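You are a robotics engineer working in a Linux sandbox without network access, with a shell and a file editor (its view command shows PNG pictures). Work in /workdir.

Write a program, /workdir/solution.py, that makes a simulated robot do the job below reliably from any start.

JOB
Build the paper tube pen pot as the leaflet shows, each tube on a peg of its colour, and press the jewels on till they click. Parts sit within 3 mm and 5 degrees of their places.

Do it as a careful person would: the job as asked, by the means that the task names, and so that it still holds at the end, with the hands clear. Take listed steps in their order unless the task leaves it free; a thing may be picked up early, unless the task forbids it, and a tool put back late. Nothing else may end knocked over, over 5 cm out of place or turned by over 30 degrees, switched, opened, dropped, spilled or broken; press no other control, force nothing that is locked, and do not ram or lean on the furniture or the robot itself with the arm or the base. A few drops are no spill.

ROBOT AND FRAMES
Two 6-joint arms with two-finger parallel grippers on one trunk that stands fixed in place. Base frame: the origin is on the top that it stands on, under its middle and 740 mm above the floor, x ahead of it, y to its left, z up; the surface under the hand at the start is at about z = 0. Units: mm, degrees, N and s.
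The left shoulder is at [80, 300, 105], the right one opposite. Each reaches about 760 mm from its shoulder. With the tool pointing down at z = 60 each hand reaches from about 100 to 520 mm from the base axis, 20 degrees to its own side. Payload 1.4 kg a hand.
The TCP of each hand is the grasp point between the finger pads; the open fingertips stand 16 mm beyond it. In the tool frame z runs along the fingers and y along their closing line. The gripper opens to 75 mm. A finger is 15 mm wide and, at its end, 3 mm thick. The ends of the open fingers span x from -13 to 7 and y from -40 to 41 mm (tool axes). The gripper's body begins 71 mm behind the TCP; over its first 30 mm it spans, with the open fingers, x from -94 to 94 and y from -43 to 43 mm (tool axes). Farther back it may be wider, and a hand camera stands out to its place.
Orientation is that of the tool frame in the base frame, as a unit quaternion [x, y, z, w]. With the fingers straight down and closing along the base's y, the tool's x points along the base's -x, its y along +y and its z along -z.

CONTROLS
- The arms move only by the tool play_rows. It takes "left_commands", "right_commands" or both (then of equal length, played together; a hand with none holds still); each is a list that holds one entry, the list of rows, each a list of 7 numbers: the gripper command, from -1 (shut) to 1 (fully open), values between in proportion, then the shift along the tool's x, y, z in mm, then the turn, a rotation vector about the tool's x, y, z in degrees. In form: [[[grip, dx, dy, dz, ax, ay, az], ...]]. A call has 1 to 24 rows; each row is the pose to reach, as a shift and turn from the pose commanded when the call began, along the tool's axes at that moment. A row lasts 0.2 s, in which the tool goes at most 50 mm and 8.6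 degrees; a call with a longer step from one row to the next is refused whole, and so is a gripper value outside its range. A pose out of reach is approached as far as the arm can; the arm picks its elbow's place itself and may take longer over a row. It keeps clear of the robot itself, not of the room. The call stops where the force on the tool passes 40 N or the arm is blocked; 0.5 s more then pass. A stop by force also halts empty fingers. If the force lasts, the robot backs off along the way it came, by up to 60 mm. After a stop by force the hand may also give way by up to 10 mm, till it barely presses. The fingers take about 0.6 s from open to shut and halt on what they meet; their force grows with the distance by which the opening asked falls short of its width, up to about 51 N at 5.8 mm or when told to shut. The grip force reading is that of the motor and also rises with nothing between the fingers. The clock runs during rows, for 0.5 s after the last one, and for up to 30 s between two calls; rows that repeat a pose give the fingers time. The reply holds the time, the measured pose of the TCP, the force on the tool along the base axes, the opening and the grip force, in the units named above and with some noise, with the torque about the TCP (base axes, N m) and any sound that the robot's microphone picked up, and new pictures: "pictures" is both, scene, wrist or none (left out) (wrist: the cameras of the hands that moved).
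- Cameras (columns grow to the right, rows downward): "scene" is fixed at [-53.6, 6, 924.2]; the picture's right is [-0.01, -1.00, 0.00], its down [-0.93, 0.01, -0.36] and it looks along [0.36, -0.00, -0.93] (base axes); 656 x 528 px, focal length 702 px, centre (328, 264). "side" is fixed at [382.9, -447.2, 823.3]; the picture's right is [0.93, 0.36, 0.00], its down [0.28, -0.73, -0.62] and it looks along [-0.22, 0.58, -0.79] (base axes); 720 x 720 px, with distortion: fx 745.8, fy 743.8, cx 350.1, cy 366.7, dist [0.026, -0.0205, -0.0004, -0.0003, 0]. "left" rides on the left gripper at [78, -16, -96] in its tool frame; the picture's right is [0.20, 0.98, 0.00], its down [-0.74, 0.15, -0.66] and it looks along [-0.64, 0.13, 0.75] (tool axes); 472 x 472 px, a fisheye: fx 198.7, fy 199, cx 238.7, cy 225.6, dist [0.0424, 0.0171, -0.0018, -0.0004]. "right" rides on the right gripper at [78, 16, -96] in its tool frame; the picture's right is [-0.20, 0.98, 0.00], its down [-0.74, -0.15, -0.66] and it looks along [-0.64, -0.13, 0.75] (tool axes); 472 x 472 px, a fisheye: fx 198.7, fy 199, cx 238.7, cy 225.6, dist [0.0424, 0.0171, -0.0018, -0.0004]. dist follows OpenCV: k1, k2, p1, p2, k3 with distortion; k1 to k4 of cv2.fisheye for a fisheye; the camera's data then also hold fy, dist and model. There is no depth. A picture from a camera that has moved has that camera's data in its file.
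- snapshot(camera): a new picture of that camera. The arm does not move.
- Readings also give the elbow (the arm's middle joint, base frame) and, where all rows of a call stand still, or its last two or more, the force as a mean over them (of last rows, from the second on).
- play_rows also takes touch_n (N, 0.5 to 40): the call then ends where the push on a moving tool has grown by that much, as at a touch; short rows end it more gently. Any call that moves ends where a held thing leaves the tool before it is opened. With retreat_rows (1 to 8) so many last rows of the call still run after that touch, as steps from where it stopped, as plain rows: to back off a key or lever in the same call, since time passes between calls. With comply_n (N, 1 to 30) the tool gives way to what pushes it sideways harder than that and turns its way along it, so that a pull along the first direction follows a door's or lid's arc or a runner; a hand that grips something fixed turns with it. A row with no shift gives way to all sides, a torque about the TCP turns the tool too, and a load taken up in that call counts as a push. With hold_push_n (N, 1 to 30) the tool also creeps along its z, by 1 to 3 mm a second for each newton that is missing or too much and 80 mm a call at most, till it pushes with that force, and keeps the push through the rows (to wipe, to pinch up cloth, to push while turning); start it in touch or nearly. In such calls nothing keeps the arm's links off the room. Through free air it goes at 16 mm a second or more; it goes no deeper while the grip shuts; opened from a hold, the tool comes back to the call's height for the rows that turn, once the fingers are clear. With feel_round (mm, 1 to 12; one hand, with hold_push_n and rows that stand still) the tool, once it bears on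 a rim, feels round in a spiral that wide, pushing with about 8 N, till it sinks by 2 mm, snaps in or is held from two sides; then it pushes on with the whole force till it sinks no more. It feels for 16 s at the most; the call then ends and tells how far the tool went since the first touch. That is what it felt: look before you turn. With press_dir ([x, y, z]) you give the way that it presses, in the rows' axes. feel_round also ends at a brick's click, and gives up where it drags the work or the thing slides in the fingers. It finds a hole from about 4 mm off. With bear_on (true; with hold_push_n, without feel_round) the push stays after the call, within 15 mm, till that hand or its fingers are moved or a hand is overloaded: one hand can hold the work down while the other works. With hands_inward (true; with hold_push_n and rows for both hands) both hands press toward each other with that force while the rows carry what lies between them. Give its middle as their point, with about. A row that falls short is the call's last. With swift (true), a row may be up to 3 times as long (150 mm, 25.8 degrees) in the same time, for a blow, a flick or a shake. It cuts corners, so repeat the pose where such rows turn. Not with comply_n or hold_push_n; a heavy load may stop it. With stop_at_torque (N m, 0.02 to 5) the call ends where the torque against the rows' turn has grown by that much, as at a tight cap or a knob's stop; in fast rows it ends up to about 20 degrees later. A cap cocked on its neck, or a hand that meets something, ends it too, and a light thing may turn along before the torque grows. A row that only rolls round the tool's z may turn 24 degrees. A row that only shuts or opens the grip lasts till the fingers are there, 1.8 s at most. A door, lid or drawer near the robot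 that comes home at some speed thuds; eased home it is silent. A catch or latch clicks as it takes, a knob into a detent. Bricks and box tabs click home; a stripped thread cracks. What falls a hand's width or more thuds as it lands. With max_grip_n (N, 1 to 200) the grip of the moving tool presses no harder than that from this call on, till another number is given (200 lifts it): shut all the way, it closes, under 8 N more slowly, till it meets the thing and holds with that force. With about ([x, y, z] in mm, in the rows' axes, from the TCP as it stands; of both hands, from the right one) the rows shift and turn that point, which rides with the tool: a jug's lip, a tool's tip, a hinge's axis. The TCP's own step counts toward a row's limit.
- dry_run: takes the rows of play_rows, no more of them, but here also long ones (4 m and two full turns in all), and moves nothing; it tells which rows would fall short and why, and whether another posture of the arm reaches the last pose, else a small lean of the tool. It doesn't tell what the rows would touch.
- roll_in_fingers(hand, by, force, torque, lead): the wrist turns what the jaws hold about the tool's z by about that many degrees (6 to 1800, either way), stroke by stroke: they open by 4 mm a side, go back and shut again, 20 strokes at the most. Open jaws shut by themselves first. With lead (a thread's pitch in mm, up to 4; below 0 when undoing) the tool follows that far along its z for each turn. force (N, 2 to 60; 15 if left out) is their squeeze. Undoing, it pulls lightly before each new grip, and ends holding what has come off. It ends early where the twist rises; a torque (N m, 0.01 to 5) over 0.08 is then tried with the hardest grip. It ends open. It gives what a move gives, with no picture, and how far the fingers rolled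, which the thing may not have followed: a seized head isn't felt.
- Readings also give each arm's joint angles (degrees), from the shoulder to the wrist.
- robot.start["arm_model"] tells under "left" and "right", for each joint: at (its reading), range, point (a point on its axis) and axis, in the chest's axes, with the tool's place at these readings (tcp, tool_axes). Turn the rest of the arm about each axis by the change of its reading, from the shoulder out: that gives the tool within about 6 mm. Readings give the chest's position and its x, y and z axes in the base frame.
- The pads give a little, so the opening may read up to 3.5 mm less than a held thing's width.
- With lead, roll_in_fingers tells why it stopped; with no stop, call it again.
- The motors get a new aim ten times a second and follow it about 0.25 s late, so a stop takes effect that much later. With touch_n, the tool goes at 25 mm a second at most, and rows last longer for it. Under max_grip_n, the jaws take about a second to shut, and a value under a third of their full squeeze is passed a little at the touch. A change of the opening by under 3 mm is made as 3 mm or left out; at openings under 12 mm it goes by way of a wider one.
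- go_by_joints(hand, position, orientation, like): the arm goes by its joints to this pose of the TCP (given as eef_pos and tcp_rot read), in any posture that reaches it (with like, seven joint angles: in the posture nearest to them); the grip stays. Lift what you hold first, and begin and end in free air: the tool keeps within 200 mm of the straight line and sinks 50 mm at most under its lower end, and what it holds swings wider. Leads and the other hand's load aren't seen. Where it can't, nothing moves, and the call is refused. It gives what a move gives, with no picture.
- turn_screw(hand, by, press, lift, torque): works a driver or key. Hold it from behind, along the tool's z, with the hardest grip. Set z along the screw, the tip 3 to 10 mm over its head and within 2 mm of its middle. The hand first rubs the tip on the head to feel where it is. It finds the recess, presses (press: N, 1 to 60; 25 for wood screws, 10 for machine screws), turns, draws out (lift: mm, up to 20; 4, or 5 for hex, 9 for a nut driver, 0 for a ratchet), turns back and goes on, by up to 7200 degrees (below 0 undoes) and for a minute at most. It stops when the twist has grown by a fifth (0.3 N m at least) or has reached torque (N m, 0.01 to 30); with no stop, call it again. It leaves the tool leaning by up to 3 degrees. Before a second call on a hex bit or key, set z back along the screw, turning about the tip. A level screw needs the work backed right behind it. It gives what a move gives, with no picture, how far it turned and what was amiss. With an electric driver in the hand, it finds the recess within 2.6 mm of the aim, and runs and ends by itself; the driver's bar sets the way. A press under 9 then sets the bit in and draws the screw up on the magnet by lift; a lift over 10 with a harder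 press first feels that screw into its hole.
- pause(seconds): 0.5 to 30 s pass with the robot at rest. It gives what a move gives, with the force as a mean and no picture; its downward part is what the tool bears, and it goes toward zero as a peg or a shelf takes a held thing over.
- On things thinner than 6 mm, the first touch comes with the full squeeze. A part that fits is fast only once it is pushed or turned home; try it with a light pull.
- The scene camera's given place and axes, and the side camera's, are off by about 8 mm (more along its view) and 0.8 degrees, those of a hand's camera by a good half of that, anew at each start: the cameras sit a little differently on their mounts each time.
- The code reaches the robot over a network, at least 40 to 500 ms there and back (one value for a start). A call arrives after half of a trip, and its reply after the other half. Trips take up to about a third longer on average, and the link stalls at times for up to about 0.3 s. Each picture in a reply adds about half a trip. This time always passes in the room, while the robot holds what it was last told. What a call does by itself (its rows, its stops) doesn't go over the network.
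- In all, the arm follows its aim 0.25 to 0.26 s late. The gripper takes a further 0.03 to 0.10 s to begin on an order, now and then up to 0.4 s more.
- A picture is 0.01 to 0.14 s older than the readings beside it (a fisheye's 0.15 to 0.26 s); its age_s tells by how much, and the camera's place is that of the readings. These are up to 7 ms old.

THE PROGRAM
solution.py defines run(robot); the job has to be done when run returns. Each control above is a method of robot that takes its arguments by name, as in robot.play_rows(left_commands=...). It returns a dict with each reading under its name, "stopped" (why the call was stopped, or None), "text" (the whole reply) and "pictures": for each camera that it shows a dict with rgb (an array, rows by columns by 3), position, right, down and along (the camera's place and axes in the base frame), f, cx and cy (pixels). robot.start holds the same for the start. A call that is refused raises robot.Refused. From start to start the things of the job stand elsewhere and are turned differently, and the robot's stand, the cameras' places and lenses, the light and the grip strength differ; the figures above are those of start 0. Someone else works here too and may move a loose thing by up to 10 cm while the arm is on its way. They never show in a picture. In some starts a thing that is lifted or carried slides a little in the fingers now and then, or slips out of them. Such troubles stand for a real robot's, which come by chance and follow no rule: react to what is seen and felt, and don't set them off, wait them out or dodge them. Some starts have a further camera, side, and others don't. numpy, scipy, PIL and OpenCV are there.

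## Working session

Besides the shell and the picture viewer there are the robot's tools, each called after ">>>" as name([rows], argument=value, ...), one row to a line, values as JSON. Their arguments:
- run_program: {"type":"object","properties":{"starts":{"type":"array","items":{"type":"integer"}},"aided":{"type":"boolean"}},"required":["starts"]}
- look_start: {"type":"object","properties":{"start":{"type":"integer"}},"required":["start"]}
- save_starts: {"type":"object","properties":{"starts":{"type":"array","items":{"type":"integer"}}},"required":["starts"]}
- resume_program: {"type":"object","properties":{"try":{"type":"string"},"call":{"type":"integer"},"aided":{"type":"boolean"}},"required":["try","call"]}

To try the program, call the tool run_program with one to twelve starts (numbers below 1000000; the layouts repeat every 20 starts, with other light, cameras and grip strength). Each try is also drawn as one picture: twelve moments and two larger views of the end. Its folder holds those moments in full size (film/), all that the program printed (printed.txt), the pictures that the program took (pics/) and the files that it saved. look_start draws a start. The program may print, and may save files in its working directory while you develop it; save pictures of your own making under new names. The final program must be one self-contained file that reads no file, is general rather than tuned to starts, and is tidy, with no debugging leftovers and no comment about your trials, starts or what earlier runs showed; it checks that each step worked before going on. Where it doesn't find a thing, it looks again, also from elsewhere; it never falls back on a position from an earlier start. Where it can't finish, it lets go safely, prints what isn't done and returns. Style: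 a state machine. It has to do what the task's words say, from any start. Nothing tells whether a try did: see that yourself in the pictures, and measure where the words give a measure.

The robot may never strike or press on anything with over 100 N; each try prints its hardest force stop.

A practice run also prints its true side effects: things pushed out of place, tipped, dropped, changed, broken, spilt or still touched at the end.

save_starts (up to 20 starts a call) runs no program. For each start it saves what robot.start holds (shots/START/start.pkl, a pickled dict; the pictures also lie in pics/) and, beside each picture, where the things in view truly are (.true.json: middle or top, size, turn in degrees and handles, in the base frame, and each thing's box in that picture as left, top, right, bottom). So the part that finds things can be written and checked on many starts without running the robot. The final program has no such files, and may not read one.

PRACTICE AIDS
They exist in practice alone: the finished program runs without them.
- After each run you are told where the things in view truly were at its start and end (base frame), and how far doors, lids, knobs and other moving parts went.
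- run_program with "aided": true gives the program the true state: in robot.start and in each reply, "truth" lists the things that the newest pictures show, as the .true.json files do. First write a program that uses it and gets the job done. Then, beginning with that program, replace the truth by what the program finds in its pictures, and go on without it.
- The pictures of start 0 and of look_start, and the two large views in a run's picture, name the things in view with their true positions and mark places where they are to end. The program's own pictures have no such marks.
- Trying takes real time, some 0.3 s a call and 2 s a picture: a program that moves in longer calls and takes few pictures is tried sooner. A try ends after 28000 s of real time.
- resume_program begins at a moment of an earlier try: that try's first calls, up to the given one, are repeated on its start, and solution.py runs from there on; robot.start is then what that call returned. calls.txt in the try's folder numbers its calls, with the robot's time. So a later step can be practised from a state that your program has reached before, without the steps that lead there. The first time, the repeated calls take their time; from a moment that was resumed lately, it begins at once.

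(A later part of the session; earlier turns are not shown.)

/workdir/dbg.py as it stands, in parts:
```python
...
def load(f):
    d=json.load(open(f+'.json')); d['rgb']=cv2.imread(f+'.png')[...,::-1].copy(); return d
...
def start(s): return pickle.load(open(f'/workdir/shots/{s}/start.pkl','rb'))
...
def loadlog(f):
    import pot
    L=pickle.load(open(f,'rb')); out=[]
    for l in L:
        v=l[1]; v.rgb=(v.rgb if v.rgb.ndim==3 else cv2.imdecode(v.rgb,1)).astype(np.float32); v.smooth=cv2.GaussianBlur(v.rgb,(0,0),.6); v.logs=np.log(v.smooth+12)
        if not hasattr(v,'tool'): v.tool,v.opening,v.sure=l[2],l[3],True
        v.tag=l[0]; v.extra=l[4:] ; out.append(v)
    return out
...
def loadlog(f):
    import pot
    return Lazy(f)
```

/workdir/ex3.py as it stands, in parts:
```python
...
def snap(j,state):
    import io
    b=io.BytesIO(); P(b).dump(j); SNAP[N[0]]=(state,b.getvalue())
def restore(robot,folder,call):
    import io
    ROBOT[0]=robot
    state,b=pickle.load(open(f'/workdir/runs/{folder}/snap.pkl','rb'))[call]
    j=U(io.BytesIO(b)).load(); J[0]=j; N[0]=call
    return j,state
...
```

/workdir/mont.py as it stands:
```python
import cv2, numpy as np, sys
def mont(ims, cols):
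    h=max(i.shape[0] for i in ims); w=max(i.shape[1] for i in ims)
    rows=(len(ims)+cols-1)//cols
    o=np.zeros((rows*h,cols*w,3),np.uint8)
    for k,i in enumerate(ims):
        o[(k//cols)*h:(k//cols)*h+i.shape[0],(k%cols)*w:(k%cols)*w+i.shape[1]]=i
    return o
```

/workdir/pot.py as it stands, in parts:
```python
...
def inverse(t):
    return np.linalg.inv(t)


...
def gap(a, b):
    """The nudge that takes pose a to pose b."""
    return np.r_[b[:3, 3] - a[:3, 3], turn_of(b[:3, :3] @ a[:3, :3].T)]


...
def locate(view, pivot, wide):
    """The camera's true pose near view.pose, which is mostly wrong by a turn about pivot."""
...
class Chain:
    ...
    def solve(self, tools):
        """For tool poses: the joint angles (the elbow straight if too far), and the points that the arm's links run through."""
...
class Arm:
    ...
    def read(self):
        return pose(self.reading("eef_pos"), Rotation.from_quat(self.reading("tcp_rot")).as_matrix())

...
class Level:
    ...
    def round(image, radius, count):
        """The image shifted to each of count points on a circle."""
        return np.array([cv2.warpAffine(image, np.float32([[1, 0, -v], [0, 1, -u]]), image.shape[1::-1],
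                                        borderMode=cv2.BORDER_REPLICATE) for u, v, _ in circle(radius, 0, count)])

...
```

```bash
cd /workdir && sed -n 300,600p p7_states.py; cat ex3.py
```

```text
        mats = [mat for mat, _ in found.values()]
        apart = gap(mats[0], mats[-1])
        mat = nudged(mats[0], apart / 2 * (length(apart) < 35))
        self.arms = [Arm(self.robot, name, mat) for name in ("left", "right")]
        self.fixed = dict([(camera, eye) for camera, (_, eye) in found.items()][:1])
        return self.survey

    def survey(self):
        """Calibrate the hands' cameras and find the kit."""
        views = []
        for arm in self.arms:
            views += self.calibrate(arm, 30.0 * bool(self.failures))
            self.park(arm)
        views += self.overview()
        self.base = find_base(views)
        if self.base is None:
            raise Trouble("the pot's base isn't seen")
        self.identify(views)
        self.fixtures += [post(t.spot, t.spot, 7, MAT_Z + 30) for t in self.some(Tube)]
        for card in self.some(Divider):
            self.fixtures += [post(*apply(card.pose, [[x, -18, 0], [x, 18, 0]]), 4, MAT_Z + 22) for x in (-4, 4)]
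        return self.choose

    def search(self):
        """Look for the loose parts anew."""
        views, self.plan = [], None
        for arm in sorted(self.arms, key=lambda a: length(a.tool[:2, 3])):
            self.park(self.other(arm))
            views += [arm.see(view) for view in self.look_over(arm, 30.0)]
            self.park(arm)
        views += self.overview()
        refit(self.base, views, 3, self.posts([self.base]))
        self.identify(views)
        return self.choose

    def choose(self):
        """Pick the next part, the arm and the grip."""
        if not self.steps_left():
            return self.finish
        kind, colour, seats = self.steps_left()[0]
        parts = [part for part in self.some(kind) if part.colour == colour and not part.placed]
        last, self.plan = self.plan and self.plan.arm, None
        if not parts:
            raise Trouble(f"no {kind.name} for this step is seen")
        plans = [self.weigh(arm, parts, seats) for arm in self.arms]
        if last and min(p.cost for p in plans) > 5:
            self.park(last)
            plans = [self.weigh(arm, parts, seats) for arm in self.arms]
        plan = min(plans, key=lambda p: p.cost + 1.0 * (p.arm is not last))
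        if not np.isfinite(plan.cost) and kind is Jewel and self.failures < self.PATIENCE:
            self.failures += 1
            plan = min((self.weigh_tight(arm, part) for arm in self.arms for part in parts), key=lambda p: p.cost)
        if not np.isfinite(plan.cost):
            raise Trouble(f"no arm can bring a {kind.name} to its place")
        self.park(self.other(plan.arm))
        self.plan = plan
        return self.approach

    def approach(self):
        """Bring the open fingers over the part."""
        plan = self.plan
        arm, part = plan.arm, plan.part
        top = 45 if plan.seat is not None else 62 if isinstance(part, Tube) else part.lift[-1]
        self.travel(arm, plan.over(top), self.space(arm, max(arm.opening, plan.opening)), opening=plan.opening)
        views = [arm.see()]
        self.resight(part, views)

        def above(view):
            if view:
                self.resight(part, views + [view])
            return plan.over(height)

        for height, within in ((70, 2.0), (30, 1.0), (15, 0.8)) if plan.tight else ((30, 2.0),):
            self.settle(arm, above, within, speed=25, **{"touch_n": 10} if plan.tight else {})
        return self.grasp

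    def grasp(self):
        """Close the fingers on the part, and lift it unless it is only to be set right in its seat."""
        plan = self.plan
        arm, part, posts = plan.arm, plan.part, self.posts([plan.part])

        def onto(view):
            if view and rate(part, view, posts) < 0.3:
                raise Trouble(f"the {part.name} isn't between the fingers")
            return plan.over(0)

        self.settle(arm, onto, 1.2, speed=8, touch_n=10)
        arm.play([], opening=0, rest=3, max_grip_n=part.squeeze)
        view, arm.clicked = arm.see(), False
        if not self.holds():
            raise Trouble(f"the fingers missed the {part.name}")
        refit(part, [view], 3, posts)
        plan.hold = Hold(part, view, posts)
        plan.held = plan.hold.pose
        if plan.seat is not None:
            return self.fitting()
        plan.home = part.pose
        arm.go([shifted(arm.tool, plan.over(h)[:3, 3] - plan.over(0)[:3, 3]) for h in part.lift[1:]], speed=20)
        self.watch(arm.see())
        return self.put_down if plan.tight else self.carry

    def carry(self):
        """Bring the part over the free seat that suits the arm best."""
        plan = self.plan
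        part, seats, held = plan.part, self.free_seats(), plan.held
        if plan.slid and part.regrip and self.failures < 3:
            raise Trouble(f"the {part.name} slid in the fingers")
        costs = self.put_costs(plan.arm, [part], seats, spun(part.turns) @ inverse(held))
        if not np.isfinite(costs.min()):
            raise Trouble(f"the {part.name} sits too askew in the fingers")
        s, t = np.unravel_index(costs.argmin(), costs.shape)
        plan.seat, plan.turn, hold = seats[s], part.turns[t], plan.hold
        view = self.bring(part.drop[-1], 7 * isinstance(part, Tube))
        self.follow_base(view)
        return self.fitting() if plan.hold is hold else self.carry

    def fitting(self):
        return {Tube: self.slip_on, Rim: self.lay_on, Divider: self.feed_in, Jewel: self.press_on}[type(self.plan.part)]

    def slip_on(self):
        """Slip the tube over its peg, far enough for the peg to guide it home."""
        if self.height() > 60:
            self.hover(100, 7, 3.0)
            self.hover(50, 7, 4.0)
        for offset in np.vstack([np.zeros((2, 3)), circle(2, 0, 3)]):
            self.hover(41, 0, 1.2, offset)
            if self.sink(20, offset=offset) < 27:
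                if self.plan.tries:
                    self.sink(10, offset=offset)
                return self.release
        raise Trouble("the tube doesn't go on its peg")

    def lay_on(self):
        """Lay the rim on the tubes, its collar between them."""
        self.hover(13)
        for _ in range(4):
            self.hover(3)
            self.sink(-1.5)
            miss = gap(self.plan.part.pose, self.target())
            if length(miss[:3] * [1, 1, 0.7]) < 1.4 and length(miss[3:]) < 2:
                return self.release
        raise Trouble("the rim doesn't sit on the tubes")

    def feed_in(self):
        """Feed the divider down through the rim's hole."""
        ahead = unit(-self.plan.arm.tool[:3, 0] * [1, 1, 0])
        for along in (-0.7, -0.7, -3, 1.5):
            if self.height() > 50:
                self.hover(110, within=1.0, offset=along * ahead)
                self.sink(42, offset=along * ahead)
        if self.height() > 50:
            raise Trouble("the divider doesn't go through the rim")
        return self.slide_in

    def slide_in(self):
        """Feel for the slot, and slide the divider far enough into it to drop home."""
        for offset in [(0, 0), (0, 0), (-2.5, 0), (2.5, 0), (0, -2), (0, 2)] @ self.base.pose[:3, :2].T:
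            self.hover(42, within=1.0, offset=offset)
            if self.sink(-1, offset=offset) < 13:
                return self.release
        self.hover(42)
        self.hover(110, within=3.0)
        raise Trouble("the divider doesn't go in its slot")

    def press_on(self):
        """Set the jewel on its stud, feeling for it along the camera's line of sight, and press till it clicks."""
        arm = self.plan.arm
        self.hover(15, within=1.5)
        ahead = unit(-arm.tool[:3, 0] * [1, 1, 0])
        for along in (0, 0, 1.4, -1.4, 0, 2.8, -2.8):
            self.hover(7.5, within=0.6, offset=along * ahead)
            if self.sink(0, 4, 2, along * ahead) < 2.6:
                self.press(arm)
            if arm.clicked:
                return self.true_up
        raise Trouble("the jewel doesn't click on")

    def true_up(self):
        """The jewel is fast on the rim: by it, set the rim right on the tubes."""
        plan, rim = self.plan, self.filled[Rim, 0]
        for _ in range(4):
            ours, stud = ((p - rim.spot) @ [1, 1j, 0] for p in (plan.part.spot, rim.studs()[plan.seat]))
            rim.pose = rim.pose @ spun(np.angle(ours / stud, deg=True))
            miss = gap(rim.pose, self.seat_pose(Rim, 0)) * [1, 1, 0, 0, 0, 0]
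            miss[5] = wrap(np.angle((self.base.pose[:2, 0] @ [1, 1j]) / (rim.pose[:2, 0] @ [1, 1j]), deg=True), 90)
            if length(miss[:2]) < 1.2 and abs(miss[5]) < 1.5:
                break
            righted = nudged(rim.pose, miss)
            plan.arm.go([righted @ inverse(rim.pose) @ plan.arm.tool], speed=2, touch_n=8)
            rim.pose = righted
            self.look(plan.arm.see())
        return self.release

    def release(self):
        self.let_go()
        return self.check

    def check(self):
        """See that the part is in its place, from up to three sides; if it is a little off, take hold of it again."""
        plan = self.plan
        arm, part, views = plan.arm, plan.part, [plan.arm.see()]
        while True:
            quality, right = self.find_placed(views)
            if quality > 0.55 and right and len(views) > isinstance(part, Divider):
                part.placed, self.filled[type(part), plan.seat] = True, part
                self.failures, self.shunned = 0, []
                return self.choose
            if len(views) == 3 or not self.peer(arm, part.spot, shun=views):
                break
            views.append(arm.see())
        if quality > 0.55 and plan.tries < 3:
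            plan.tries += 1
            return self.approach
        raise Trouble(f"the {part.name} isn't in its place")

    def put_down(self):
        """Set the part down where it was taken from, or a jewel where there is room."""
        plan = self.plan
        arm, part, plan.seat = plan.arm, plan.part, None
        homes = self.roomy_spots(part) if isinstance(part, Jewel) else plan.home[None]
        tools = homes[:, None] @ spun(part.turns) @ inverse(plan.held)
        costs = line_cost(self.space(arm, part.width + 13, [part]), tools, part.lift)
        h, t = np.unravel_index((costs + length(tools[..., :2, 3] - [130, 0]) / 150).argmin(), costs.shape)
        plan.home, plan.turn = homes[h], part.turns[t]
        if np.isfinite(costs.min()):
            self.bring(part.lift[-1])
            self.hover(40, within=1.5)
            self.sink(-2, 5)
        else:
            plan.held = inverse(plan.grip)
            self.travel(arm, self.tool_for(part.lift[-1]), self.space(arm, None, [part]))
            arm.go([self.tool_for(0)], speed=8, touch_n=5)
        self.let_go()
        part.pose = self.target()
        return self.finish if self.failures > self.PATIENCE else self.search if isinstance(part, Divider) else self.choose

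    def recover(self):
        """After trouble: try again with the part that is held, or else look for the parts anew."""
        plan = self.plan
        if plan is None:
            return self.search if self.base else self.survey if self.arms else self.begin
        arm, part = plan.arm, plan.part
        if plan.hold and self.holds():
            if isinstance(part, Jewel) and arm.clicked:
                return self.release
            self.shunned.append(arm.tool)
            plan.tries += 1
            self.rise(arm)
            self.watch(arm.see())
            anew = plan.tight or plan.tries > 2 or (plan.slid and part.regrip and self.failures < 3)
            return self.put_down if anew else self.carry
        self.shunned.append(part.pose @ plan.grip)
        arm.play([], opening=plan.opening, rest=2, look=False)
        plan.hold = plan.held = None
        self.rise(arm)
        return self.search

    def give_up(self):
        plan = self.plan
        if plan and plan.hold and self.holds() and not plan.arm.clicked:
            self.rise(plan.arm)
            return self.put_down
        return self.finish

    def finish(self):
        """Leave the work with empty hands."""
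        plan = self.plan
        if plan and plan.arm.grip < 0:
            plan.arm.go([shifted(plan.arm.tool, (MAT_Z + 10 - plan.arm.tool[2, 3]) * UP)], speed=8, touch_n=4)
            self.let_go()
            self.rise(plan.arm)
        for arm in sorted(self.arms, key=lambda a: -length(a.tool[:2, 3])):
            self.park(arm)
        return self.report

    def report(self):
        left = [f"{len(seats)} {colour + ' ' if colour else ''}{kind.name}" for kind, colour, seats in self.steps_left()
                ] if self.base else ["everything"]
        print(f"Not done: {', '.join(left)} ({self.trouble})." if left else "The pen pot is built.")


def run(robot):
    job = Job(robot)
    job.work(job.begin)
from pot import *
import pot, pickle, time, traceback
np.set_printoptions(suppress=True,linewidth=220,precision=1)
LOG=[]; OUT=[]; J=[None]; T=[0]; N=[0]; SNAP={}; MOVES=[]; STATE=['']; T0=time.process_time()
def say(*a): OUT.append(f'{T[0]:.0f}s #{N[0]} '+' '.join(map(str,a)))
def keep(tag,v,*extra):
    w=copy.copy(v); w.rgb=cv2.imencode('.png',v.rgb.astype(np.uint8))[1]; w.smooth=w.logs=None; w.call=N[0]; LOG.append((tag,w,None,None)+extra)
def dump():
    say('cpu',round(time.process_time()-T0))
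    pickle.dump(LOG,open('log.pkl','wb')); pickle.dump(SNAP,open('snap.pkl','wb')); pickle.dump(MOVES,open('moves.pkl','wb')); open('out.txt','w').write('\n'.join(OUT)+'\n')
class P(pickle.Pickler):
    def persistent_id(self,o):
        if o is ROBOT[0]: return 'robot'
        if isinstance(o,dict) and 'rgb' in o: return 'picture'
class U(pickle.Unpickler):
    def persistent_load(self,k): return ROBOT[0] if k=='robot' else None
ROBOT=[None]
def snap(j,state):
    import io
    b=io.BytesIO(); P(b).dump(j); SNAP[N[0]]=(state,b.getvalue())
def restore(robot,folder,call):
    import io
    ROBOT[0]=robot
    state,b=pickle.load(open(f'/workdir/runs/{folder}/snap.pkl','rb'))[call]
    j=U(io.BytesIO(b)).load(); J[0]=j; N[0]=call
    return j,state
def spy(robot):
    ROBOT[0]=robot
    play,shot=robot.play_rows,robot.snapshot
    def f(**k):
        r=play(**k); T[0]=r['time_s']; N[0]+=1
        x=[l[:150] for l in r['text'].split('\n') if not l.startswith(('left_','right_','chest','time','left joints','right joints','head pan','stops so far'))]
        n='left' if 'left_commands' in k else 'right'
        MOVES.append((N[0],STATE[0],n,k,{a:b for a,b in r.items() if a!='pictures'}))
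        if x or STATE[0]=='press_on' and k['pictures']=='none': say('   TEXT',x,r[n+'_contact_force'])
        return r
    def g(**k):
        N[0]+=1; return shot(**k)
    robot.play_rows,robot.snapshot=f,g
    see=Arm.see
    def s(self,*a,**k):
        v=see(self,*a,**k); j=J[0]; p=j.plan
        v.read=self.read; v.arm=self.name
        keep(STATE[0],v,copy.deepcopy((j.base,j.parts,j.fixtures)),j.parts.index(p.part) if p and p.part in j.parts else None,p and p.held)
        if not v.sure: say('   grid lost',len(LOG)-1)
        return v
    Arm.see=s
    sc=Cell.overview
    def s2(self):
        vs=sc(self); j=J[0]
        for v in vs: keep('scene',v,copy.deepcopy((j.base,j.parts,j.fixtures)),None,None)
        return vs
    Cell.overview=s2
    def wrapm(name,after,cls=Handling):
        old=getattr(cls,name)
        def g(self,*a,**k):
            pre=self.plan and self.plan.held
            r=old(self,*a,**k); after(self,pre,r,a); return r
        setattr(cls,name,g)
    sl=Hold.slide
    def sl2(self,view,posts):
        r=sl(self,view,posts); GAIN[0]=r[1]; return r
    Hold.slide=sl2
    def aw(j,pre,r,a):
        p=j.plan; st=j.target()
        say(f'    watch v{len(LOG)-1} d={gap(pre,p.held)} gain={GAIN[0]:.2f}{" SLID" if p.slid else ""} op={p.arm.opening} off={p.part.spot-st[:3,3]} tilt={p.part.tilt:.1f} F={p.arm.reading("contact_force")}')
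    wrapm('watch',aw)
    def ar(j,pre,r,a): say('      rim',gap(j.seat_pose(Rim,0),j.filled[Rim,0].pose),'off',j.plan.part.spot-j.seat_pose(Jewel,j.plan.seat)[:3,3])
    wrapm('follow_rim',ar)
    def ap(j,pre,r,a): say(f'  placed v{len(LOG)-1}',gap(j.target(),j.plan.part.pose),round(r[0],2),r[1])
    wrapm('find_placed',ap)
    for name in [n for n in STATES if hasattr(Job,n)]:
        def mk(name):
            old=getattr(Job,name)
            def g(self):
                STATE[0]=name
                if name in SNAPS: snap(self,name)
                if name in HOOK: HOOK[name](self)
                try: r=old(self)
                except Exception as e:
                    say('TROUBLE in',name,repr(e),f'v{len(LOG)-1}'); raise
                p=self.plan
                if name in ('survey','search'): say(name,[(x.name[0],x.colour and x.colour[0]) for x in self.parts if x.name!='tube'],len(self.some(Tube)),f'v{len(LOG)-1}')
                if name=='choose' and p and r==self.approach:
                    t=p.part.pose@p.grip; c=self.space(p.arm)._polar(t)
                    say(f'CHOOSE {p.arm.name} {p.part.colour or ""} {p.part.name} at {p.part.spot[:2]} cost {p.cost:.1f} rel {c[3]:.0f} pitch {-c[4]:.0f}')
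                if name=='carry': say(f'  carry seat {p.seat} turn {p.turn}')
                if name in ('put_down','recover','give_up'): say('STATE',name,'->',r.__name__)
                return r
            g.__name__=name
            setattr(Job,name,g)
        mk(name)
    init=Job.__init__
    def i2(self,*a,**k): J[0]=self; self.plan=None; init(self,*a,**k)
    Job.__init__=i2
GAIN=[0]; HOOK={}
STATES=('begin','survey','choose','approach','grasp','carry','slip_on','lay_on','feed_in','slide_in','press_on','release','check','finish','recover','search','true_up','inspect','give_up','put_down','report')
SNAPS=('choose','search','recover','lay_on','feed_in','slide_in','press_on','inspect','carry','finish')
def dev(robot,go):
    spy(robot)
    try: go(robot)
    except Exception: say(traceback.format_exc()[-900:]); print(traceback.format_exc()[-120:])
    finally: dump()
def resume(robot,folder,call):
    j,state=restore(robot,folder,call); j.work(getattr(j,state))
```

```bash
cd /workdir && cat t31.py; cat dbg.py | head -60; cat t20.py; cat t29.py; ls runs | tail -30; cat dev_solution.py
```

```text
import sys
from dbg import *
from pot import *
run=sys.argv[1]; L=loadlog(f'runs/{run}/log.pkl'); ims=[]
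for i in map(int,sys.argv[2].split(',')):
    v=L[i]; m=GridMarks(v)
    for wide in (False,True):
        f=locate(v,v.tool[:3,3],wide)
        print(i,'marks',m.count,'wide',wide,None if f is None else (gap(v.tool,f[0]@inverse(v.pose)@v.tool),np.sqrt(np.diag(f[1]))))
    im=big(v,1.3)
    for u in np.arange(-50,201,50): dots(im,v.project(grid([u],np.arange(-215,236,5),[8])),(255,0,0),1.3)
    for w in np.arange(-215,236,50): dots(im,v.project(grid(np.arange(-50,201,5),[w],[8])),(255,0,0),1.3)
    ims.append(label(im,f'{i} {v.tag}'))
while len(ims)%3: ims.append(ims[0]*0)
save('v/a.png',np.vstack([np.hstack(ims[i:i+3]) for i in range(0,len(ims),3)]))
import cv2, json, pickle, numpy as np
from mont import mont
np.set_printoptions(suppress=True,linewidth=200,precision=2)
def load(f):
    d=json.load(open(f+'.json')); d['rgb']=cv2.imread(f+'.png')[...,::-1].copy(); return d
def save(f,rgb): cv2.imwrite(f,np.ascontiguousarray(np.clip(rgb,0,255).astype(np.uint8)[...,::-1]))
def big(v,sc=2,gam=.75): return (255*(np.clip(cv2.resize(v.rgb,None,fx=sc,fy=sc,interpolation=cv2.INTER_CUBIC),0,255)/255)**gam).astype(np.uint8)
def dots(im,uv,col,sc=2,r=0):
    for p in np.reshape(uv,(-1,2)):
        if np.isfinite(p).all() and abs(p).max()<3000: cv2.circle(im,tuple(np.round((p+.5)*sc-.5).astype(int).tolist()),r,col,-1 if r==0 else 1)
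def ortho(v,u0,u1,v0,v1,z,res):
    X,Y=np.meshgrid(np.arange(u1,u0,-res),np.arange(v1,v0,-res),indexing='ij')
    uv=v.project(np.stack([X,Y,np.full(X.shape,z,float)],-1)).astype(np.float32)
    return np.clip(cv2.remap(v.rgb,uv[...,0],uv[...,1],cv2.INTER_CUBIC),0,255).astype(np.uint8)
def label(im,t): cv2.putText(im,str(t),(5,20),0,.6,(255,0,0),2); return im
def start(s): return pickle.load(open(f'/workdir/shots/{s}/start.pkl','rb'))
def truth(s):
    import glob; th={}
    for f in glob.glob(f'/workdir/shots/{s}/pics/*.true.json'):
        for t in json.load(open(f))['things']: th[(t['name'],tuple(t['centre']))]=t
    return list(th.values())
def tri(obs):
    A=np.zeros((3,3));b=np.zeros(3);R=[]
    for v,p in obs:
        d=v.own_rays(np.array(p,float))@v.pose[:3,:3].T; P=np.eye(3)-np.outer(d,d); A+=P; b+=P@v.eye; R.append((P,v.eye))
    x=np.linalg.solve(A,b); return x,[round(float(np.linalg.norm(P@(x-e))),1) for P,e in R]
def loadlog(f):
    import pot
    L=pickle.load(open(f,'rb')); out=[]
    for l in L:
        v=l[1]; v.rgb=(v.rgb if v.rgb.ndim==3 else cv2.imdecode(v.rgb,1)).astype(np.float32); v.smooth=cv2.GaussianBlur(v.rgb,(0,0),.6); v.logs=np.log(v.smooth+12)
        if not hasattr(v,'tool'): v.tool,v.opening,v.sure=l[2],l[3],True
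        v.tag=l[0]; v.extra=l[4:] ; out.append(v)
    return out
def scene(s):
    import pot
    v=pot.View(start(s)['pictures']['scene']); m,e=pot.find_mat(v); return v.at(e),m
def show(v,parts,c=None,sc=4,w=500,posts=(),gam=.7):
    import pot
    im=big(v,sc,gam)
    for p in parts:
        pts,_=pot.contour(p,p.pose,v,posts); dots(im,v.project(pot.apply(p.pose,pts)),(0,255,0),sc,1)
        if p.name=='rim': dots(im,v.project(p.studs()+[0,0,2]),(255,0,0),sc,2)
    if c is None: c=pot.apply(parts[0].pose,parts[0].balls[:,:3]).mean(0) if hasattr(parts[0],'balls') else parts[0].spot
    p=(v.project(c)*sc).astype(int); x0=np.clip(p[0]-w//2,0,max(0,im.shape[1]-w)); y0=np.clip(p[1]-w//2,0,max(0,im.shape[0]-w))
    return label(im[y0:y0+w,x0:x0+w].copy(),getattr(v,'tag',''))
def plot(series,xr,yr,w=300,h=220,title=''):
    im=np.full((h,w,3),255,np.uint8)
    f=lambda x,y:(int((x-xr[0])/(xr[1]-xr[0])*w),int(h-(y-yr[0])/(yr[1]-yr[0])*h))
    cv2.line(im,f(xr[0],0),f(xr[1],0),(180,180,180)); cv2.line(im,f(0,yr[0]),f(0,yr[1]),(180,180,180)); cv2.rectangle(im,(0,0),(w-1,h-1),(0,0,0))
    for (X,Y),c in zip(series,[(220,0,0),(0,0,220),(0,150,0),(200,120,0)]*5):
        for x,y in zip(X,Y):
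            if np.isfinite(x+y): cv2.circle(im,f(np.clip(x,*xr),np.clip(y,*yr)),2,c,-1)
    cv2.putText(im,title,(3,14),0,.45,(0,0,0)); return im
def rd(r,n):
    import pot
    return pot.pose(r[n+'_eef_pos'],pot.Rotation.from_quat(r[n+'_tcp_rot']).as_matrix())
class Lazy:
    def __init__(s,f): s.L=pickle.load(open(f,'rb'))
    def __len__(s): return len(s.L)
# whole-job planner test with a kinematic stand-in and no perception
import sys,time,os,types,pot
from fake import *
np.set_printoptions(precision=0,suppress=True)
Fake.Refused=type('Refused',(Exception,),{})
def world(s):
    f=f'/workdir/v/world{s}.pkl'
    if os.path.exists(f): return pickle.load(open(f,'rb'))
    T=truth(s); v=View(start(s)['pictures']['scene']); m,e=find_mat(v); v=v.at(e)
    card=[t for t in T if t['name']=='pot divider'][0]
    # shift the mat so that the true divider stands at (120, 0)
    m=shifted(m,(np.array(card['centre'])-apply(m,[120,0,0]))*[1,1,0])
    P=[]
    for t in T:
        c=apply(inverse(m),t['centre']); at=pose([c[0],c[1],MAT_Z]); n=t['name']
        if 'tube' in n: P.append(Tube(at,n.split()[0]))
        if 'rim' in n: P.append(Rim(at@spun(t['yaw']-np.degrees(np.arctan2(m[1,0],m[0,0])))))
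        if 'divider' in n: P.append(Divider(at))
        if 'jewel' in n: P.append(Jewel(at))
    V=[v]
    if 'side' in start(s)['pictures']:
        w=View(start(s)['pictures']['side']); x=find_mat(w)
        if x: V.append(w.at(x[1]))
    for sp,q in spot_jewels(V):
        J=[p for p in P if p.name=='jewel']
        if len(J)<4 and all(length((sp-p.spot)[:2])>20 for p in J): P.append(Jewel(pose([*sp[:2],MAT_Z])))
    pickle.dump((m,P),open(f,'wb')); return m,P
_w={s:world(s) for s in map(int,sys.argv[1:])}
Arm.see=lambda self,view=None: types.SimpleNamespace(tool=self.tool,eye=(self.tool@self.mount)[:3,3])
Arm.picture=lambda self: None
Arm.calibrate=lambda self,v: True
pot.rate=lambda *a: 1.; pot.refit=lambda *a: 1.
pot.Hold=lambda part,view,posts: types.SimpleNamespace(pose=inverse(view.tool)@part.pose)
class FJ(Job):
    def overview(s): return []
    def identify(s,v): s.parts=s.world
    def resight(s,*a): pass
    def holds(s): return s.plan.arm.grip<0
    def watch(s,view,clear=True): s.plan.part.pose=view.tool@s.plan.held
    def follow_rim(s,v): pass
    def find_placed(s,v): s.plan.part.pose=s.target(); return 1.,True
    def press(s,arm): arm.clicked=True
    def recover(s): s.log.append(f'!!{s.trouble}'); return super().recover()
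    def release(s):
        p=s.plan; s.log.append(f'{p.arm.name[0]}{p.part.name[0]}{p.cost:.0f}/{np.degrees(np.arccos(-p.grip[2,2])):.0f}'); return super().release()
    def put_down(s):
        p=s.plan; a=p.part.spot[:2]; r=super().put_down(); s.log.append(f'ASIDE({p.arm.name[0]} {p.cost:.1f} {turn_of(p.grip[:3,:3]@DOWN)} pitch{np.degrees(np.arccos(-p.grip[2,2])):.0f} {p.home[:2,3]})'); return r
    def report(s): s.log.append('DONE' if not s.steps_left() else f'LEFT {s.trouble}')
def fb(v):
    b=Base(pose([0,0,MAT_Z])); b.peg_colours=[dict(p='purple',b='black',g='gold')[c] for c in 'pbggbppbggbp']; return b
pot.find_base=fb
for s,(m,P) in _w.items():
    R=Fake(s); j=FJ(R); j.world=P; j.log=[]; t=time.time(); j.arms=[Arm(R,n,m) for n in('left','right')]
    j.work(j.survey); print(s,len(P),' '.join(j.log),'rows',R.rows,'cpu',round(time.time()-t),flush=True)
    if j.steps_left() and os.environ.get('DBG'):
        parts=[p for p in j.some(Jewel) if not p.placed]; seats=j.free_seats(); kind=Jewel; ways=spun(kind.turns)[:,None]@kind.grips
        print('  all',[p.spot[:2] for p in j.some(Jewel)] if 0 else '', 'left',[p.spot for p in parts],seats)
        for arm in j.arms:
            if not parts: continue
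            takes=np.array([line_cost(j.space(arm,kind.opening,[p]),p.pose@ways,kind.lift) for p in parts])
            print('  ',arm.name,'foot',arm.foot[:2],'take',takes.min((0,1)).round(1).tolist(),'put',[j.put_costs(arm,parts,[s],ways).min((0,1)).round(1).tolist() for s in range(4)])
import sys,io,pickle,ex3
from pot import *
np.set_printoptions(precision=1,suppress=True,linewidth=200)
j,state=ex3.restore(None,sys.argv[1],int(sys.argv[2]))
kind,colour,seats=j.steps_left()[0]
parts=[p for p in j.some(kind) if p.colour==colour and not p.placed]
ways=spun(kind.turns)[:,None]@kind.grips
print(state,seats,[p.spot[:2] for p in parts])
for arm in j.arms:
    print(arm.name,arm.foot,'err',gap(arm.read,arm.mat@arm.tool))
    print(' take',np.array([j.take_costs(arm,p,ways,kind.opening) for p in parts]).min(1))
    print(' put',j.put_costs(arm,parts,seats,ways).min(1))
012_start41
012_start42
012_start43
013_start0
014_start41
014_start43
015_start40
015_start44
015_start45
015_start47
015_start48
015_start53
015_start55
015_start63
018_start60
018_start65
018_start72
018_start73
019_start61
019_start62
019_start64
019_start66
019_start67
019_start68
019_start70
019_start71
020_start83
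021_start68
022_start68
023_start73
import sys
sys.path.insert(0,'/workdir')
from ex3 import *
def run(robot):
    dev(robot,pot.run)
```

```bash
cd /workdir && for r in runs/018_* runs/019_*; do echo $r $(grep -c "grid lost" $r/out.txt) $(grep -c TROUBLE $r/out.txt) $(tail -1 $r/out.txt); done; grep -E "TROUBLE|STATE|grid lost|CHOOSE" runs/019_*66*/out.txt
```

```text
runs/018_start60 0 0 616s #283 cpu 59
runs/018_start65 0 1 681s #312 cpu 67
runs/018_start72 1 1 833s #315 cpu 75
runs/018_start73 0 1 786s #349 cpu 76
runs/019_start61 0 0 643s #309 cpu 65
runs/019_start62 0 0 661s #286 cpu 60
runs/019_start64 0 0 740s #335 cpu 67
runs/019_start66 4 3 817s #357 cpu 75
runs/019_start67 0 1 711s #337 cpu 63
runs/019_start68 0 22 1244s #577 cpu 124
runs/019_start70 0 0 804s #329 cpu 64
runs/019_start71 0 0 716s #337 cpu 62
35s #13 CHOOSE right gold tube at [  15.2 -115.1] cost 0.1 rel 8 pitch 22
91s #26 CHOOSE right gold tube at [ -39.9 -115.2] cost 0.5 rel 16 pitch 30
120s #39 CHOOSE right gold tube at [ 15.2 168.5] cost 1.3 rel -3 pitch 38
150s #53 CHOOSE right gold tube at [-39.6 221.5] cost 2.0 rel -26 pitch 46
182s #67 CHOOSE right black tube at [  15.3 -168.6] cost 0.2 rel 2 pitch 22
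212s #81 CHOOSE right black tube at [ 15.2 115.3] cost 0.8 rel -0 pitch 30
246s #97 CHOOSE right black tube at [-39.8 115.3] cost 2.3 rel 24 pitch 38
277s #109 CHOOSE right black tube at [ -39.1 -220.7] cost 2.5 rel -38 pitch 38
307s #122 CHOOSE right purple tube at [  15.2 -221.2] cost 0.6 rel -17 pitch 30
338s #134 CHOOSE right purple tube at [-39.8 168.4] cost 1.1 rel -9 pitch 38
368s #147 CHOOSE right purple tube at [ -39.9 -167.9] cost 2.2 rel -36 pitch 30
400s #161 CHOOSE right purple tube at [ 15.1 221.2] cost 3.6 rel 10 pitch 46
412s #166    grid lost 158
420s #169 TROUBLE in slip_on Trouble("the right hand was stopped: stopped in row 2 (right hand): the force on the tool changed by as much as was asked; the commanded pose now lies on the row's line, as far along as the tool got") v160
422s #170 STATE recover -> carry
444s #179 CHOOSE left  rim at [147.4 194.3] cost 1.0 rel -6 pitch 22
476s #194 CHOOSE left  divider at [120.6   0.1] cost 3.3 rel -48 pitch 38
516s #213 CHOOSE left  jewel at [114.4  95.4] cost 2.6 rel 3 pitch 14
559s #237 CHOOSE left  jewel at [211.1  86. ] cost 3.8 rel -3 pitch 22
563s #238    grid lost 222
563s #238 TROUBLE in approach Trouble("the jewel isn't where it was") v222
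564s #239 STATE recover -> search
574s #243    grid lost 223
596s #250 CHOOSE right  jewel at [ 159.4 -143.2] cost 2.7 rel 9 pitch 14
663s #288 CHOOSE right  jewel at [ 204.4 -149. ] cost 3.9 rel -4 pitch 22
707s #309 CHOOSE left  jewel at [211.5  86. ] cost 4.1 rel -3 pitch 22
713s #310    grid lost 285
713s #310 TROUBLE in approach Trouble("the jewel isn't where it was") v285
714s #311 STATE recover -> search
746s #322 CHOOSE left  jewel at [211.4  86.1] cost 5.3 rel -48 pitch 30
```

```bash
cd /workdir && cat > t32.py <<'EOF'
import sys,ex3
from dbg import *
from pot import *
np.set_printoptions(precision=1,suppress=True,linewidth=220)
run=sys.argv[1]; L=loadlog(f'runs/{run}/log.pkl'); S=pickle.load(open(f'runs/{run}/snap.pkl','rb'))
j,state=ex3.restore(None,run,max(S))
A={a.name:a for a in j.arms}
M={m[0]:m for m in pickle.load(open(f'runs/{run}/moves.pkl','rb'))}
a,b=map(int,sys.argv[2:4])
for i in range(a,b):
    v=L[i]
    if v.tool is None: continue
    arm=A[v.arm]; f=locate(v,v.tool[:3,3],True)
    t=v.tool if f is None else f[0]@inverse(arm.mount)
    q=arm.chain.solve(v.read[None])[0][0]; qt=arm.chain.solve((arm.mat@t)[None])[0][0]
    m=M.get(v.call)
    print(i,v.call,v.tag[:7].ljust(7),v.arm[0],'err',gap(v.read,arm.mat@t),'vs used',gap(v.tool,t),'q',q.round(),'dq',qt-q, m and m[4][v.arm+'_joint angles'])
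EOF
python3 t32.py 019_start66 152 164; python3 t32.py 019_start66 214 228;  python3 t32.py 019_start66 282 290
```

```text
152 159 slip_on r err [-19.9   8.7   6.2   4.2  -4.    0.5] vs used [-0.  0. -0. -0. -0. -0.] q [ 42.  21.  80.  64.  69. -44.] dq [ 2.9 -7.7  9.8 -8.8  0.5  2.6] [42.0, 20.7, 0.0, 79.9, 64.1, 68.8, -43.7]
153 161 check   r err [-20.5   9.3   7.2   4.4  -3.9   0.5] vs used [ 0.  0.  0. -0.  0.  0.] q [ 42.  23.  67.  75.  69. -44.] dq [ 2.9 -8.2 10.6 -9.1  0.2  2.6] [42.0, 22.8, 0.0, 66.6, 75.4, 68.8, -43.8]
154 162 approac r err [-30.5   8.7   9.4   4.7  -2.8   1. ] vs used [-0.1 -0.  -0.   0.  -0.  -0. ] q [ 60.  41.  48.  50.  79. -10.] dq [  3.6  -8.5  14.7 -11.9   2.    1.8] [60.3, 41.6, 0.0, 48.3, 50.4, 79.4, -9.8]
155 163 approac r err [-29.9   8.1   9.3   4.8  -2.7   1. ] vs used [-0. -0. -0.  0. -0. -0.] q [ 60.  41.  57.  42.  80. -10.] dq [  3.5  -7.5  13.  -11.3   1.9   1.8] [60.4, 40.9, 0.0, 57.4, 41.9, 80.2, -9.7]
156 164 grasp   r err [-29.2   8.1   9.7   4.5  -2.7   1. ] vs used [ 0.  0. -0. -0.  0. -0.] q [ 61.  40.  65.  35.  80. -10.] dq [  3.5  -6.5  11.1 -10.1   1.9   1.6] [60.5, 40.3, 0.0, 65.0, 34.8, 80.2, -9.7]
157 165 grasp   r err [-29.5   8.3   9.4   4.6  -2.7   1. ] vs used [-0.  0. -0. -0. -0. -0.] q [ 60.  40.  65.  35.  80. -10.] dq [  3.5  -6.5  11.3 -10.4   1.9   1.7] [60.4, 40.4, 0.0, 65.1, 34.8, 80.2, -9.7]
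158 166 grasp   r err [-26.   15.2  33.5   8.5  -4.5   0.8] vs used [ 4.1  5.6 23.8  3.8 -2.  -0.1] q [ 60.  52.  22.  69.  80. -10.] dq [  3.5 -15.5  25.2 -19.6   1.8   2. ] [60.3, 51.7, 0.0, 21.5, 68.8, 80.1, -9.8]
159 167 carry   r err [-23.3   6.1  12.9   4.4  -3.8   0.4] vs used [ 0.   0.1  0.1 -0.   0.  -0. ] q [ 44.  -7. 100.  56.  59. -35.] dq [ 4.4 -7.4  5.7 -6.2  2.1  3.9] [43.6, -7.4, 0.0, 100.1, 55.6, 59.1, -35.4]
160 168 slip_on r err [-23.8   7.2  12.3   4.3  -3.8   0.6] vs used [-0.1  0.3  0.1 -0.1 -0.  -0. ] q [ 44.  -6.  99.  57.  60. -36.] dq [ 4.5 -7.2  5.8 -6.3  2.   3.9] [43.6, -5.9, 0.0, 98.6, 57.5, 59.4, -36.1]
161 170 recover r err [-24.3   6.5  12.1   4.6  -3.9   0.6] vs used [-0.  -0.1  0.   0.   0.   0. ] q [ 43.  -3.  87.  67.  59. -36.] dq [ 4.4 -7.5  6.4 -6.9  1.8  3.9] [43.4, -3.4, 0.0, 86.9, 66.7, 58.9, -36.4]
162 171 carry   r err [-23.3   7.5  12.2   4.2  -3.8   0.5] vs used [-0.1  0.2  0.1 -0.  -0.  -0. ] q [ 44.  -6.  99.  58.  60. -36.] dq [ 4.6 -7.1  5.6 -6.2  2.   4. ] [43.5, -6.3, 0.0, 98.5, 58.3, 59.7, -36.1]
163 172 slip_on r err [-24.3   7.6  12.    4.4  -4.    0.7] vs used [-0.1  0.2  0.  -0.  -0.  -0. ] q [ 43.  -6.  99.  58.  59. -36.] dq [ 4.7 -7.4  5.9 -6.4  2.   4. ] [43.2, -6.2, 0.0, 98.7, 57.7, 59.4, -36.2]
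214 227 press_o l err [-16.5 -12.    1.6  -0.4  -2.8  -2.1] vs used [-0. -0. -0.  0. -0. -0.] q [52. 12. 86. 70. 94. 24.] dq [ 4.5 -1.8  1.8 -1.9  2.5  2. ] [51.7, 12.5, 0.0, 86.0, 70.5, 93.8, 23.6]
215 228 press_o l err [-16.4 -11.9   0.9  -0.5  -2.4  -2. ] vs used [-0. -0. -0.  0. -0.  0.] q [51. 12. 85. 71. 94. 24.] dq [ 4.3 -1.7  1.9 -1.9  2.1  1.9] [51.5, 12.3, 0.0, 85.3, 71.4, 93.8, 23.5]
216 229 press_o l err [-15.3 -10.7   1.2  -0.6  -2.5  -1.7] vs used [ 0.  0. -0. -0.  0.  0.] q [52. 13. 84. 72. 94. 24.] dq [ 4.  -1.8  2.  -1.9  2.1  2. ] [51.9, 12.6, 0.0, 84.5, 72.2, 94.4, 23.7]
217 230 press_o l err [-15.6 -10.9   0.7  -0.5  -2.2  -1.7] vs used [ 0.  0. -0.  0.  0.  0.] q [52. 12. 85. 72. 94. 24.] dq [ 4.  -1.7  1.9 -1.7  1.9  2. ] [52.0, 12.5, 0.0, 84.8, 72.1, 94.4, 23.8]
218 231 press_o l err [-15.2 -10.7   1.2  -0.6  -2.4  -1.6] vs used [ 0. -0.  0.  0.  0.  0.] q [52. 12. 85. 72. 94. 24.] dq [ 4.  -1.8  1.9 -1.8  2.1  2. ] [52.1, 12.2, 0.0, 85.1, 71.5, 94.3, 23.6]
219 232 press_o l err [-16.4 -12.1   1.3  -0.6  -2.4  -1.8] vs used [-0.  0. -0. -0. -0. -0.] q [52. 12. 87. 70. 94. 23.] dq [ 4.3 -1.6  1.7 -1.8  2.1  2.1] [51.8, 12.1, 0.0, 86.7, 70.1, 93.9, 23.5]
220 235 press_o l err [-15.3 -11.2   1.2  -0.6  -2.4  -1.6] vs used [ 0. -0.  0.  0.  0.  0.] q [52. 12. 87. 70. 94. 24.] dq [ 4.  -1.7  1.8 -1.8  2.   2. ] [52.0, 12.2, 0.0, 86.7, 70.0, 93.9, 23.5]
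221 237 check   l err [-16.1 -12.2   1.6  -0.7  -2.4  -1.7] vs used [-0. -0.  0.  0. -0.  0.] q [52. 14. 74. 81. 94. 23.] dq [ 4.3 -1.7  1.8 -1.9  2.1  2.2] [51.8, 13.9, 0.0, 74.3, 80.6, 93.8, 23.3]
222 238 approac l err [-7.7 -9.6 17.  -0.9 -5.4 -1.7] vs used [ 5.9 -3.1 14.3 -1.2 -2.8 -0. ] q [25. 53. 20. 88. 88. -2.] dq [  2.  -12.4  19.8 -12.6   1.5  -0.3] [25.3, 53.8, 0.0, 17.6, 89.6, 88.2, -1.8]
223 243 search  l err [-19.1 108.5 -18.5   1.1   0.5  -1.5] vs used [-10.3   3.5 -23.    1.4   3.7  -0. ] q [34. 30. 53. 65. 86. -3.] dq [-12.7 -17.2  27.6  -7.8  -6.5 -12.7] [33.6, 29.8, 0.0, 53.0, 65.6, 85.8, -3.1]
224 243 search  l err [-183.8  126.9    5.2    6.5    8.1   18. ] vs used [ 0. -0.  0.  0.  0.  0.] q [34. 30. 53. 65. 86. -3.] dq [  2.5 -41.5  44.2   8.    9.8  18. ] [33.6, 29.8, 0.0, 53.0, 65.6, 85.8, -3.1]
225 243 search  l err [-179.9  -30.1    3.8    8.8    5.3  -21.2] vs used [ 0. -0.  0.  0.  0.  0.] q [34. 30. 53. 65. 86. -3.] dq [ 21.1 -16.7  19.6   7.1   2.3  -1.3] [33.6, 29.8, 0.0, 53.0, 65.6, 85.8, -3.1]
226 243 search  l err [-15.   -6.9   4.2   0.1  -3.   -1.5] vs used [-0.  0. -0. -0. -0. -0.] q [34. 30. 53. 65. 86. -3.] dq [ 2.5 -5.2  7.6 -4.8  2.  -0.2] [33.6, 29.8, 0.0, 53.0, 65.6, 85.8, -3.1]
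227 248 search  r err [ -35.4 -108.4    9.9   -3.2    4.7  -18.2] vs used [-0.1  0.   0.   0.  -0.  -0. ] q [32. 35. 45. 73. 87. -6.] dq [ -9.8 -16.   20.3   1.3   4.2   7.4] [32.1, 34.8, 0.0, 45.1, 72.4, 86.7, -5.8]
282 304 press_o r err [-21.2  10.2   5.4   4.4  -4.1   0.7] vs used [-0.  0. -0. -0. -0.  0.] q [ 42.  16.  82.  68.  79. -30.] dq [ 3.4 -7.7  8.9 -7.8  0.5  2.8] [42.1, 16.1, 0.0, 82.4, 68.3, 78.9, -30.6]
283 306 press_o r err [-20.8   9.7   5.2   4.4  -4.    0.5] vs used [ 0. -0.  0.  0.  0.  0.] q [ 42.  16.  83.  68.  79. -31.] dq [ 3.3 -7.7  9.  -7.8  0.5  2.9] [42.1, 16.1, 0.0, 82.6, 68.0, 78.8, -30.7]
284 308 check   r err [-20.5   9.7   6.    4.4  -4.    0.5] vs used [ 0. -0.  0.  0.  0.  0.] q [ 42.  17.  70.  79.  79. -31.] dq [ 3.3 -7.9  9.4 -7.9  0.4  2.9] [42.1, 17.5, 0.0, 70.3, 78.6, 78.7, -30.8]
285 310 approac l err [-10.2  -9.8  18.2  -1.   -5.6  -1.9] vs used [ 3.9 -3.5 15.6 -1.3 -2.8 -0.2] q [25. 52. 21. 88. 87. -2.] dq [  2.1 -13.4  21.1 -13.2   1.5  -0.3] [24.9, 52.7, 0.0, 20.2, 87.8, 87.5, -2.4]
286 315 search  l err [-80.3 133.2 -10.    8.1  10.   17.4] vs used [ 0.1  0.  -0.  -0.   0.  -0. ] q [34. 40. 35. 73. 86. -2.] dq [ -8.6 -26.2  38.6   0.1   5.7   7.1] [34.0, 40.5, 0.0, 34.7, 73.1, 86.2, -2.4]
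287 315 search  l err [-189.   139.5    4.5    7.8    6.2   -1.5] vs used [ 0.  0.  0. -0.  0. -0.] q [34. 40. 35. 73. 86. -2.] dq [ -0.4 -49.7  60.3  -1.    1.9  -3.1] [34.0, 40.5, 0.0, 34.7, 73.1, 86.2, -2.4]
288 315 search  l err [-176.3   33.3    0.2    7.3    6.7   -2.3] vs used [-0.  0.  0. -0.  0. -0.] q [34. 40. 35. 73. 86. -2.] dq [ 13.6 -32.7  44.6  -2.1   6.2   9.6] [34.0, 40.5, 0.0, 34.7, 73.1, 86.2, -2.4]
289 315 search  l err [-15.9  -7.5   4.1   0.1  -3.1  -1.6] vs used [-0. -0.  0.  0. -0. -0.] q [34. 40. 35. 73. 86. -2.] dq [ 2.4 -7.6 12.7 -7.6  2.  -0.3] [34.0, 40.5, 0.0, 34.7, 73.1, 86.2, -2.4]
```

```bash
cd /workdir && cat > t33.py <<'EOF'
import sys,ex3,glob
from dbg import *
from pot import *
np.set_printoptions(precision=1,suppress=True,linewidth=220)
for run in sorted(glob.glob('runs/018_*')+glob.glob('runs/019_*')):
    M=pickle.load(open(f'{run}/moves.pkl','rb'))
    print(run,[(m[0],m[1][:5],m[4][m[2]+'_joint angles'][3]) for m in M if m[4][m[2]+'_joint angles'][3]<33])
M={m[0]:m for m in pickle.load(open(f'runs/019_start66/moves.pkl','rb'))}
for c in (165,166,167,237,238,239,309,310,311):
    m=M[c]; k=m[3]; rows=np.array(k[m[2]+'_commands'][0]); print(c,m[1],len(rows),m[4]['time_s'],m[4][m[2]+'_joint angles'],m[4][m[2]+'_contact_force'],m[4][m[2]+'_eef_pos']); print(rows[-4:]); 
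print(M[238][4]['text'])
print(start(0)['arm_model']['left']['range'])
EOF
python3 t33.py
```

```text
runs/018_start60 []
runs/018_start65 [(65, 'grasp', 17.5), (164, 'carry', 17.7), (165, 'recov', 16.9)]
runs/018_start72 [(201, 'appro', 20.0), (202, 'recov', 20.3)]
runs/018_start73 []
runs/019_start61 [(240, 'appro', 30.8)]
runs/019_start62 []
runs/019_start64 []
runs/019_start66 [(46, 'grasp', 31.6), (166, 'grasp', 21.5), (238, 'appro', 17.6), (239, 'recov', 18.0), (310, 'appro', 20.2), (311, 'recov', 20.6), (323, 'appro', 25.3), (330, 'grasp', 26.2)]
runs/019_start67 []
runs/019_start68 [(275, 'searc', 24.7)]
runs/019_start70 [(262, 'appro', 30.0)]
runs/019_start71 [(251, 'appro', 32.7)]
165 grasp 3 409.7 [60.4, 40.4, 0.0, 65.1, 34.8, 80.2, -9.7] [0.5, 0.2, 0.1] [319.4, 200.2, 87.5]
[[-1. -0.  0. -0. -0. -0.  0.]
 [-1. -0.  0. -0. -0. -0.  0.]
 [-1. -0.  0. -0. -0. -0.  0.]]
166 grasp 8 412.3 [60.3, 51.7, 0.0, 21.5, 68.8, 80.1, -9.8] [0.2, 1.3, 0.3] [317.5, 195.2, 181.7]
[[ -1.  -45.    1.1 -54.3   0.1   0.1  -0. ]
 [ -1.  -54.8   1.4 -66.3   0.1   0.1  -0. ]
 [ -1.  -64.7   1.8 -78.3   0.1   0.1  -0. ]
 [ -1.  -64.7   1.8 -78.3   0.1   0.1  -0. ]]
167 carry 17 416.9 [43.6, -7.4, 0.0, 100.1, 55.6, 59.1, -35.4] [-0.7, -0.8, -0.9] [250.6, -30.7, 200.7]
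[[  -1.   172.7    2.7 -162.9  -12.    -7.8   -9.1]
 [  -1.   173.4    2.8 -164.9  -11.4   -1.7  -10. ]
 [  -1.   173.4    2.8 -164.9  -11.4   -1.7  -10. ]
 [  -1.   173.4    2.8 -164.9  -11.4   -1.7  -10. ]]
237 release 6 559.0 [51.8, 13.9, 0.0, 74.3, 80.6, 93.8, 23.3] [-0.2, 0.6, 0.0] [261.3, 33.9, 184.9]
[[ -0.2  -5.9  -0.1 -27.7  -0.1  -0.1   0. ]
 [ -0.2  -7.6  -0.2 -35.8  -0.1  -0.1   0.1]
 [ -0.2  -9.4  -0.3 -44.   -0.1  -0.1   0.1]
 [ -0.2  -9.4  -0.3 -44.   -0.1  -0.1   0.1]]
238 approach 12 562.6 [25.3, 53.8, 0.0, 17.6, 89.6, 88.2, -1.8] [1.1, -0.9, 0.2] [494.8, 90.1, 154.4]
[[  -0.2 -160.2  136.8   59.1    0.5   -7.1   -0.2]
 [  -0.2 -174.   160.3   64.6    0.5   -7.9   -0.3]
 [  -0.2 -174.   160.3   64.6    0.5   -7.9   -0.3]
 [  -0.2 -174.   160.3   64.6    0.5   -7.9   -0.3]]
239 recover 2 563.9 [25.2, 53.7, 0.0, 18.0, 89.0, 87.9, -2.1] [-1.1, 0.3, -0.6] [496.2, 89.5, 154.2]
[[-0.2  0.   0.  -0.   0.  -0.  -0. ]
 [-0.2  0.   0.  -0.   0.  -0.  -0. ]]
309 choose 19 707.4 [-22.4, -21.5, 0.0, 103.4, 72.2, 95.2, 6.6] [-0.1, -0.4, -0.3] [262.2, -393.9, 209.5]
[[  -0.2  313.2  -41.3 -123.7   38.6   -7.    91.4]
 [  -0.2  326.   -29.3 -128.8   41.5   -6.9   96.9]
 [  -0.2  326.   -29.3 -128.8   41.5   -6.9   96.9]
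 [  -0.2  326.   -29.3 -128.8   41.5   -6.9   96.9]]
310 approach 21 712.6 [24.9, 52.7, 0.0, 20.2, 87.8, 87.5, -2.4] [1.5, -0.9, -0.3] [497.1, 90.8, 153.1]
[[  -0.2  -17.4 -368.3   73.9   24.5    9.5   50.7]
 [  -0.2   -5.4 -393.2   70.2   25.6    9.9   53.6]
 [  -0.2   -5.4 -393.2   70.2   25.6    9.9   53.6]
 [  -0.2   -5.4 -393.2   70.2   25.6    9.9   53.6]]
311 recover 2 713.9 [24.9, 52.7, 0.0, 20.6, 87.4, 87.5, -2.4] [0.0, -0.6, 0.1] [497.9, 90.6, 152.0]
[[-0.2  0.   0.  -0.   0.  -0.   0. ]
 [-0.2  0.   0.  -0.   0.  -0.   0. ]]
time_s: 562.6
left_eef_pos: [494.8, 90.1, 154.4]
left_tcp_rot: [0.233, 0.958, -0.049, 0.159]
left_contact_force: [1.1, -0.9, 0.2]
left_mean force: [0.21, -0.04, 0.07]
left_ft_torque: [0.04, -0.02, 0.01]
left_opening: 30.8
left_grip_force: 0.1
left_joint angles: [25.3, 53.8, 0.0, 17.6, 89.6, 88.2, -1.8]
left_elbow: [271.0, 199.9, 260.9]
right_eef_pos: [258.3, -394.2, 203.8]
right_tcp_rot: [0.251, 0.941, -0.076, 0.214]
right_contact_force: [-0.6, 0.0, -0.6]
right_mean force: [-0.1, -0.15, -0.16]
right_ft_torque: [0.01, 0.02, 0.01]
right_opening: 33.0
right_grip_force: 0.1
right_joint angles: [-22.5, -22.5, 0.0, 105.4, 71.4, 95.3, 6.1]
right_elbow: [-15.2, -269.0, 348.9]
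left joints allow a turn about the tool's z of: [120.0, -120.0]
chest position: [0.3, 0.0, 104.9]
chest axes: [[1.0, 0.0, 0.0], [0.0, 1.0, 0.0], [0.0, 0.0, 1.0]]
[[-148.0, 173.0], [-88.0, 118.0], [0.0, 0.0], [2.0, 175.0], [-88.0, 88.0], [2.0, 178.0], [-118.0, 118.0]]
```

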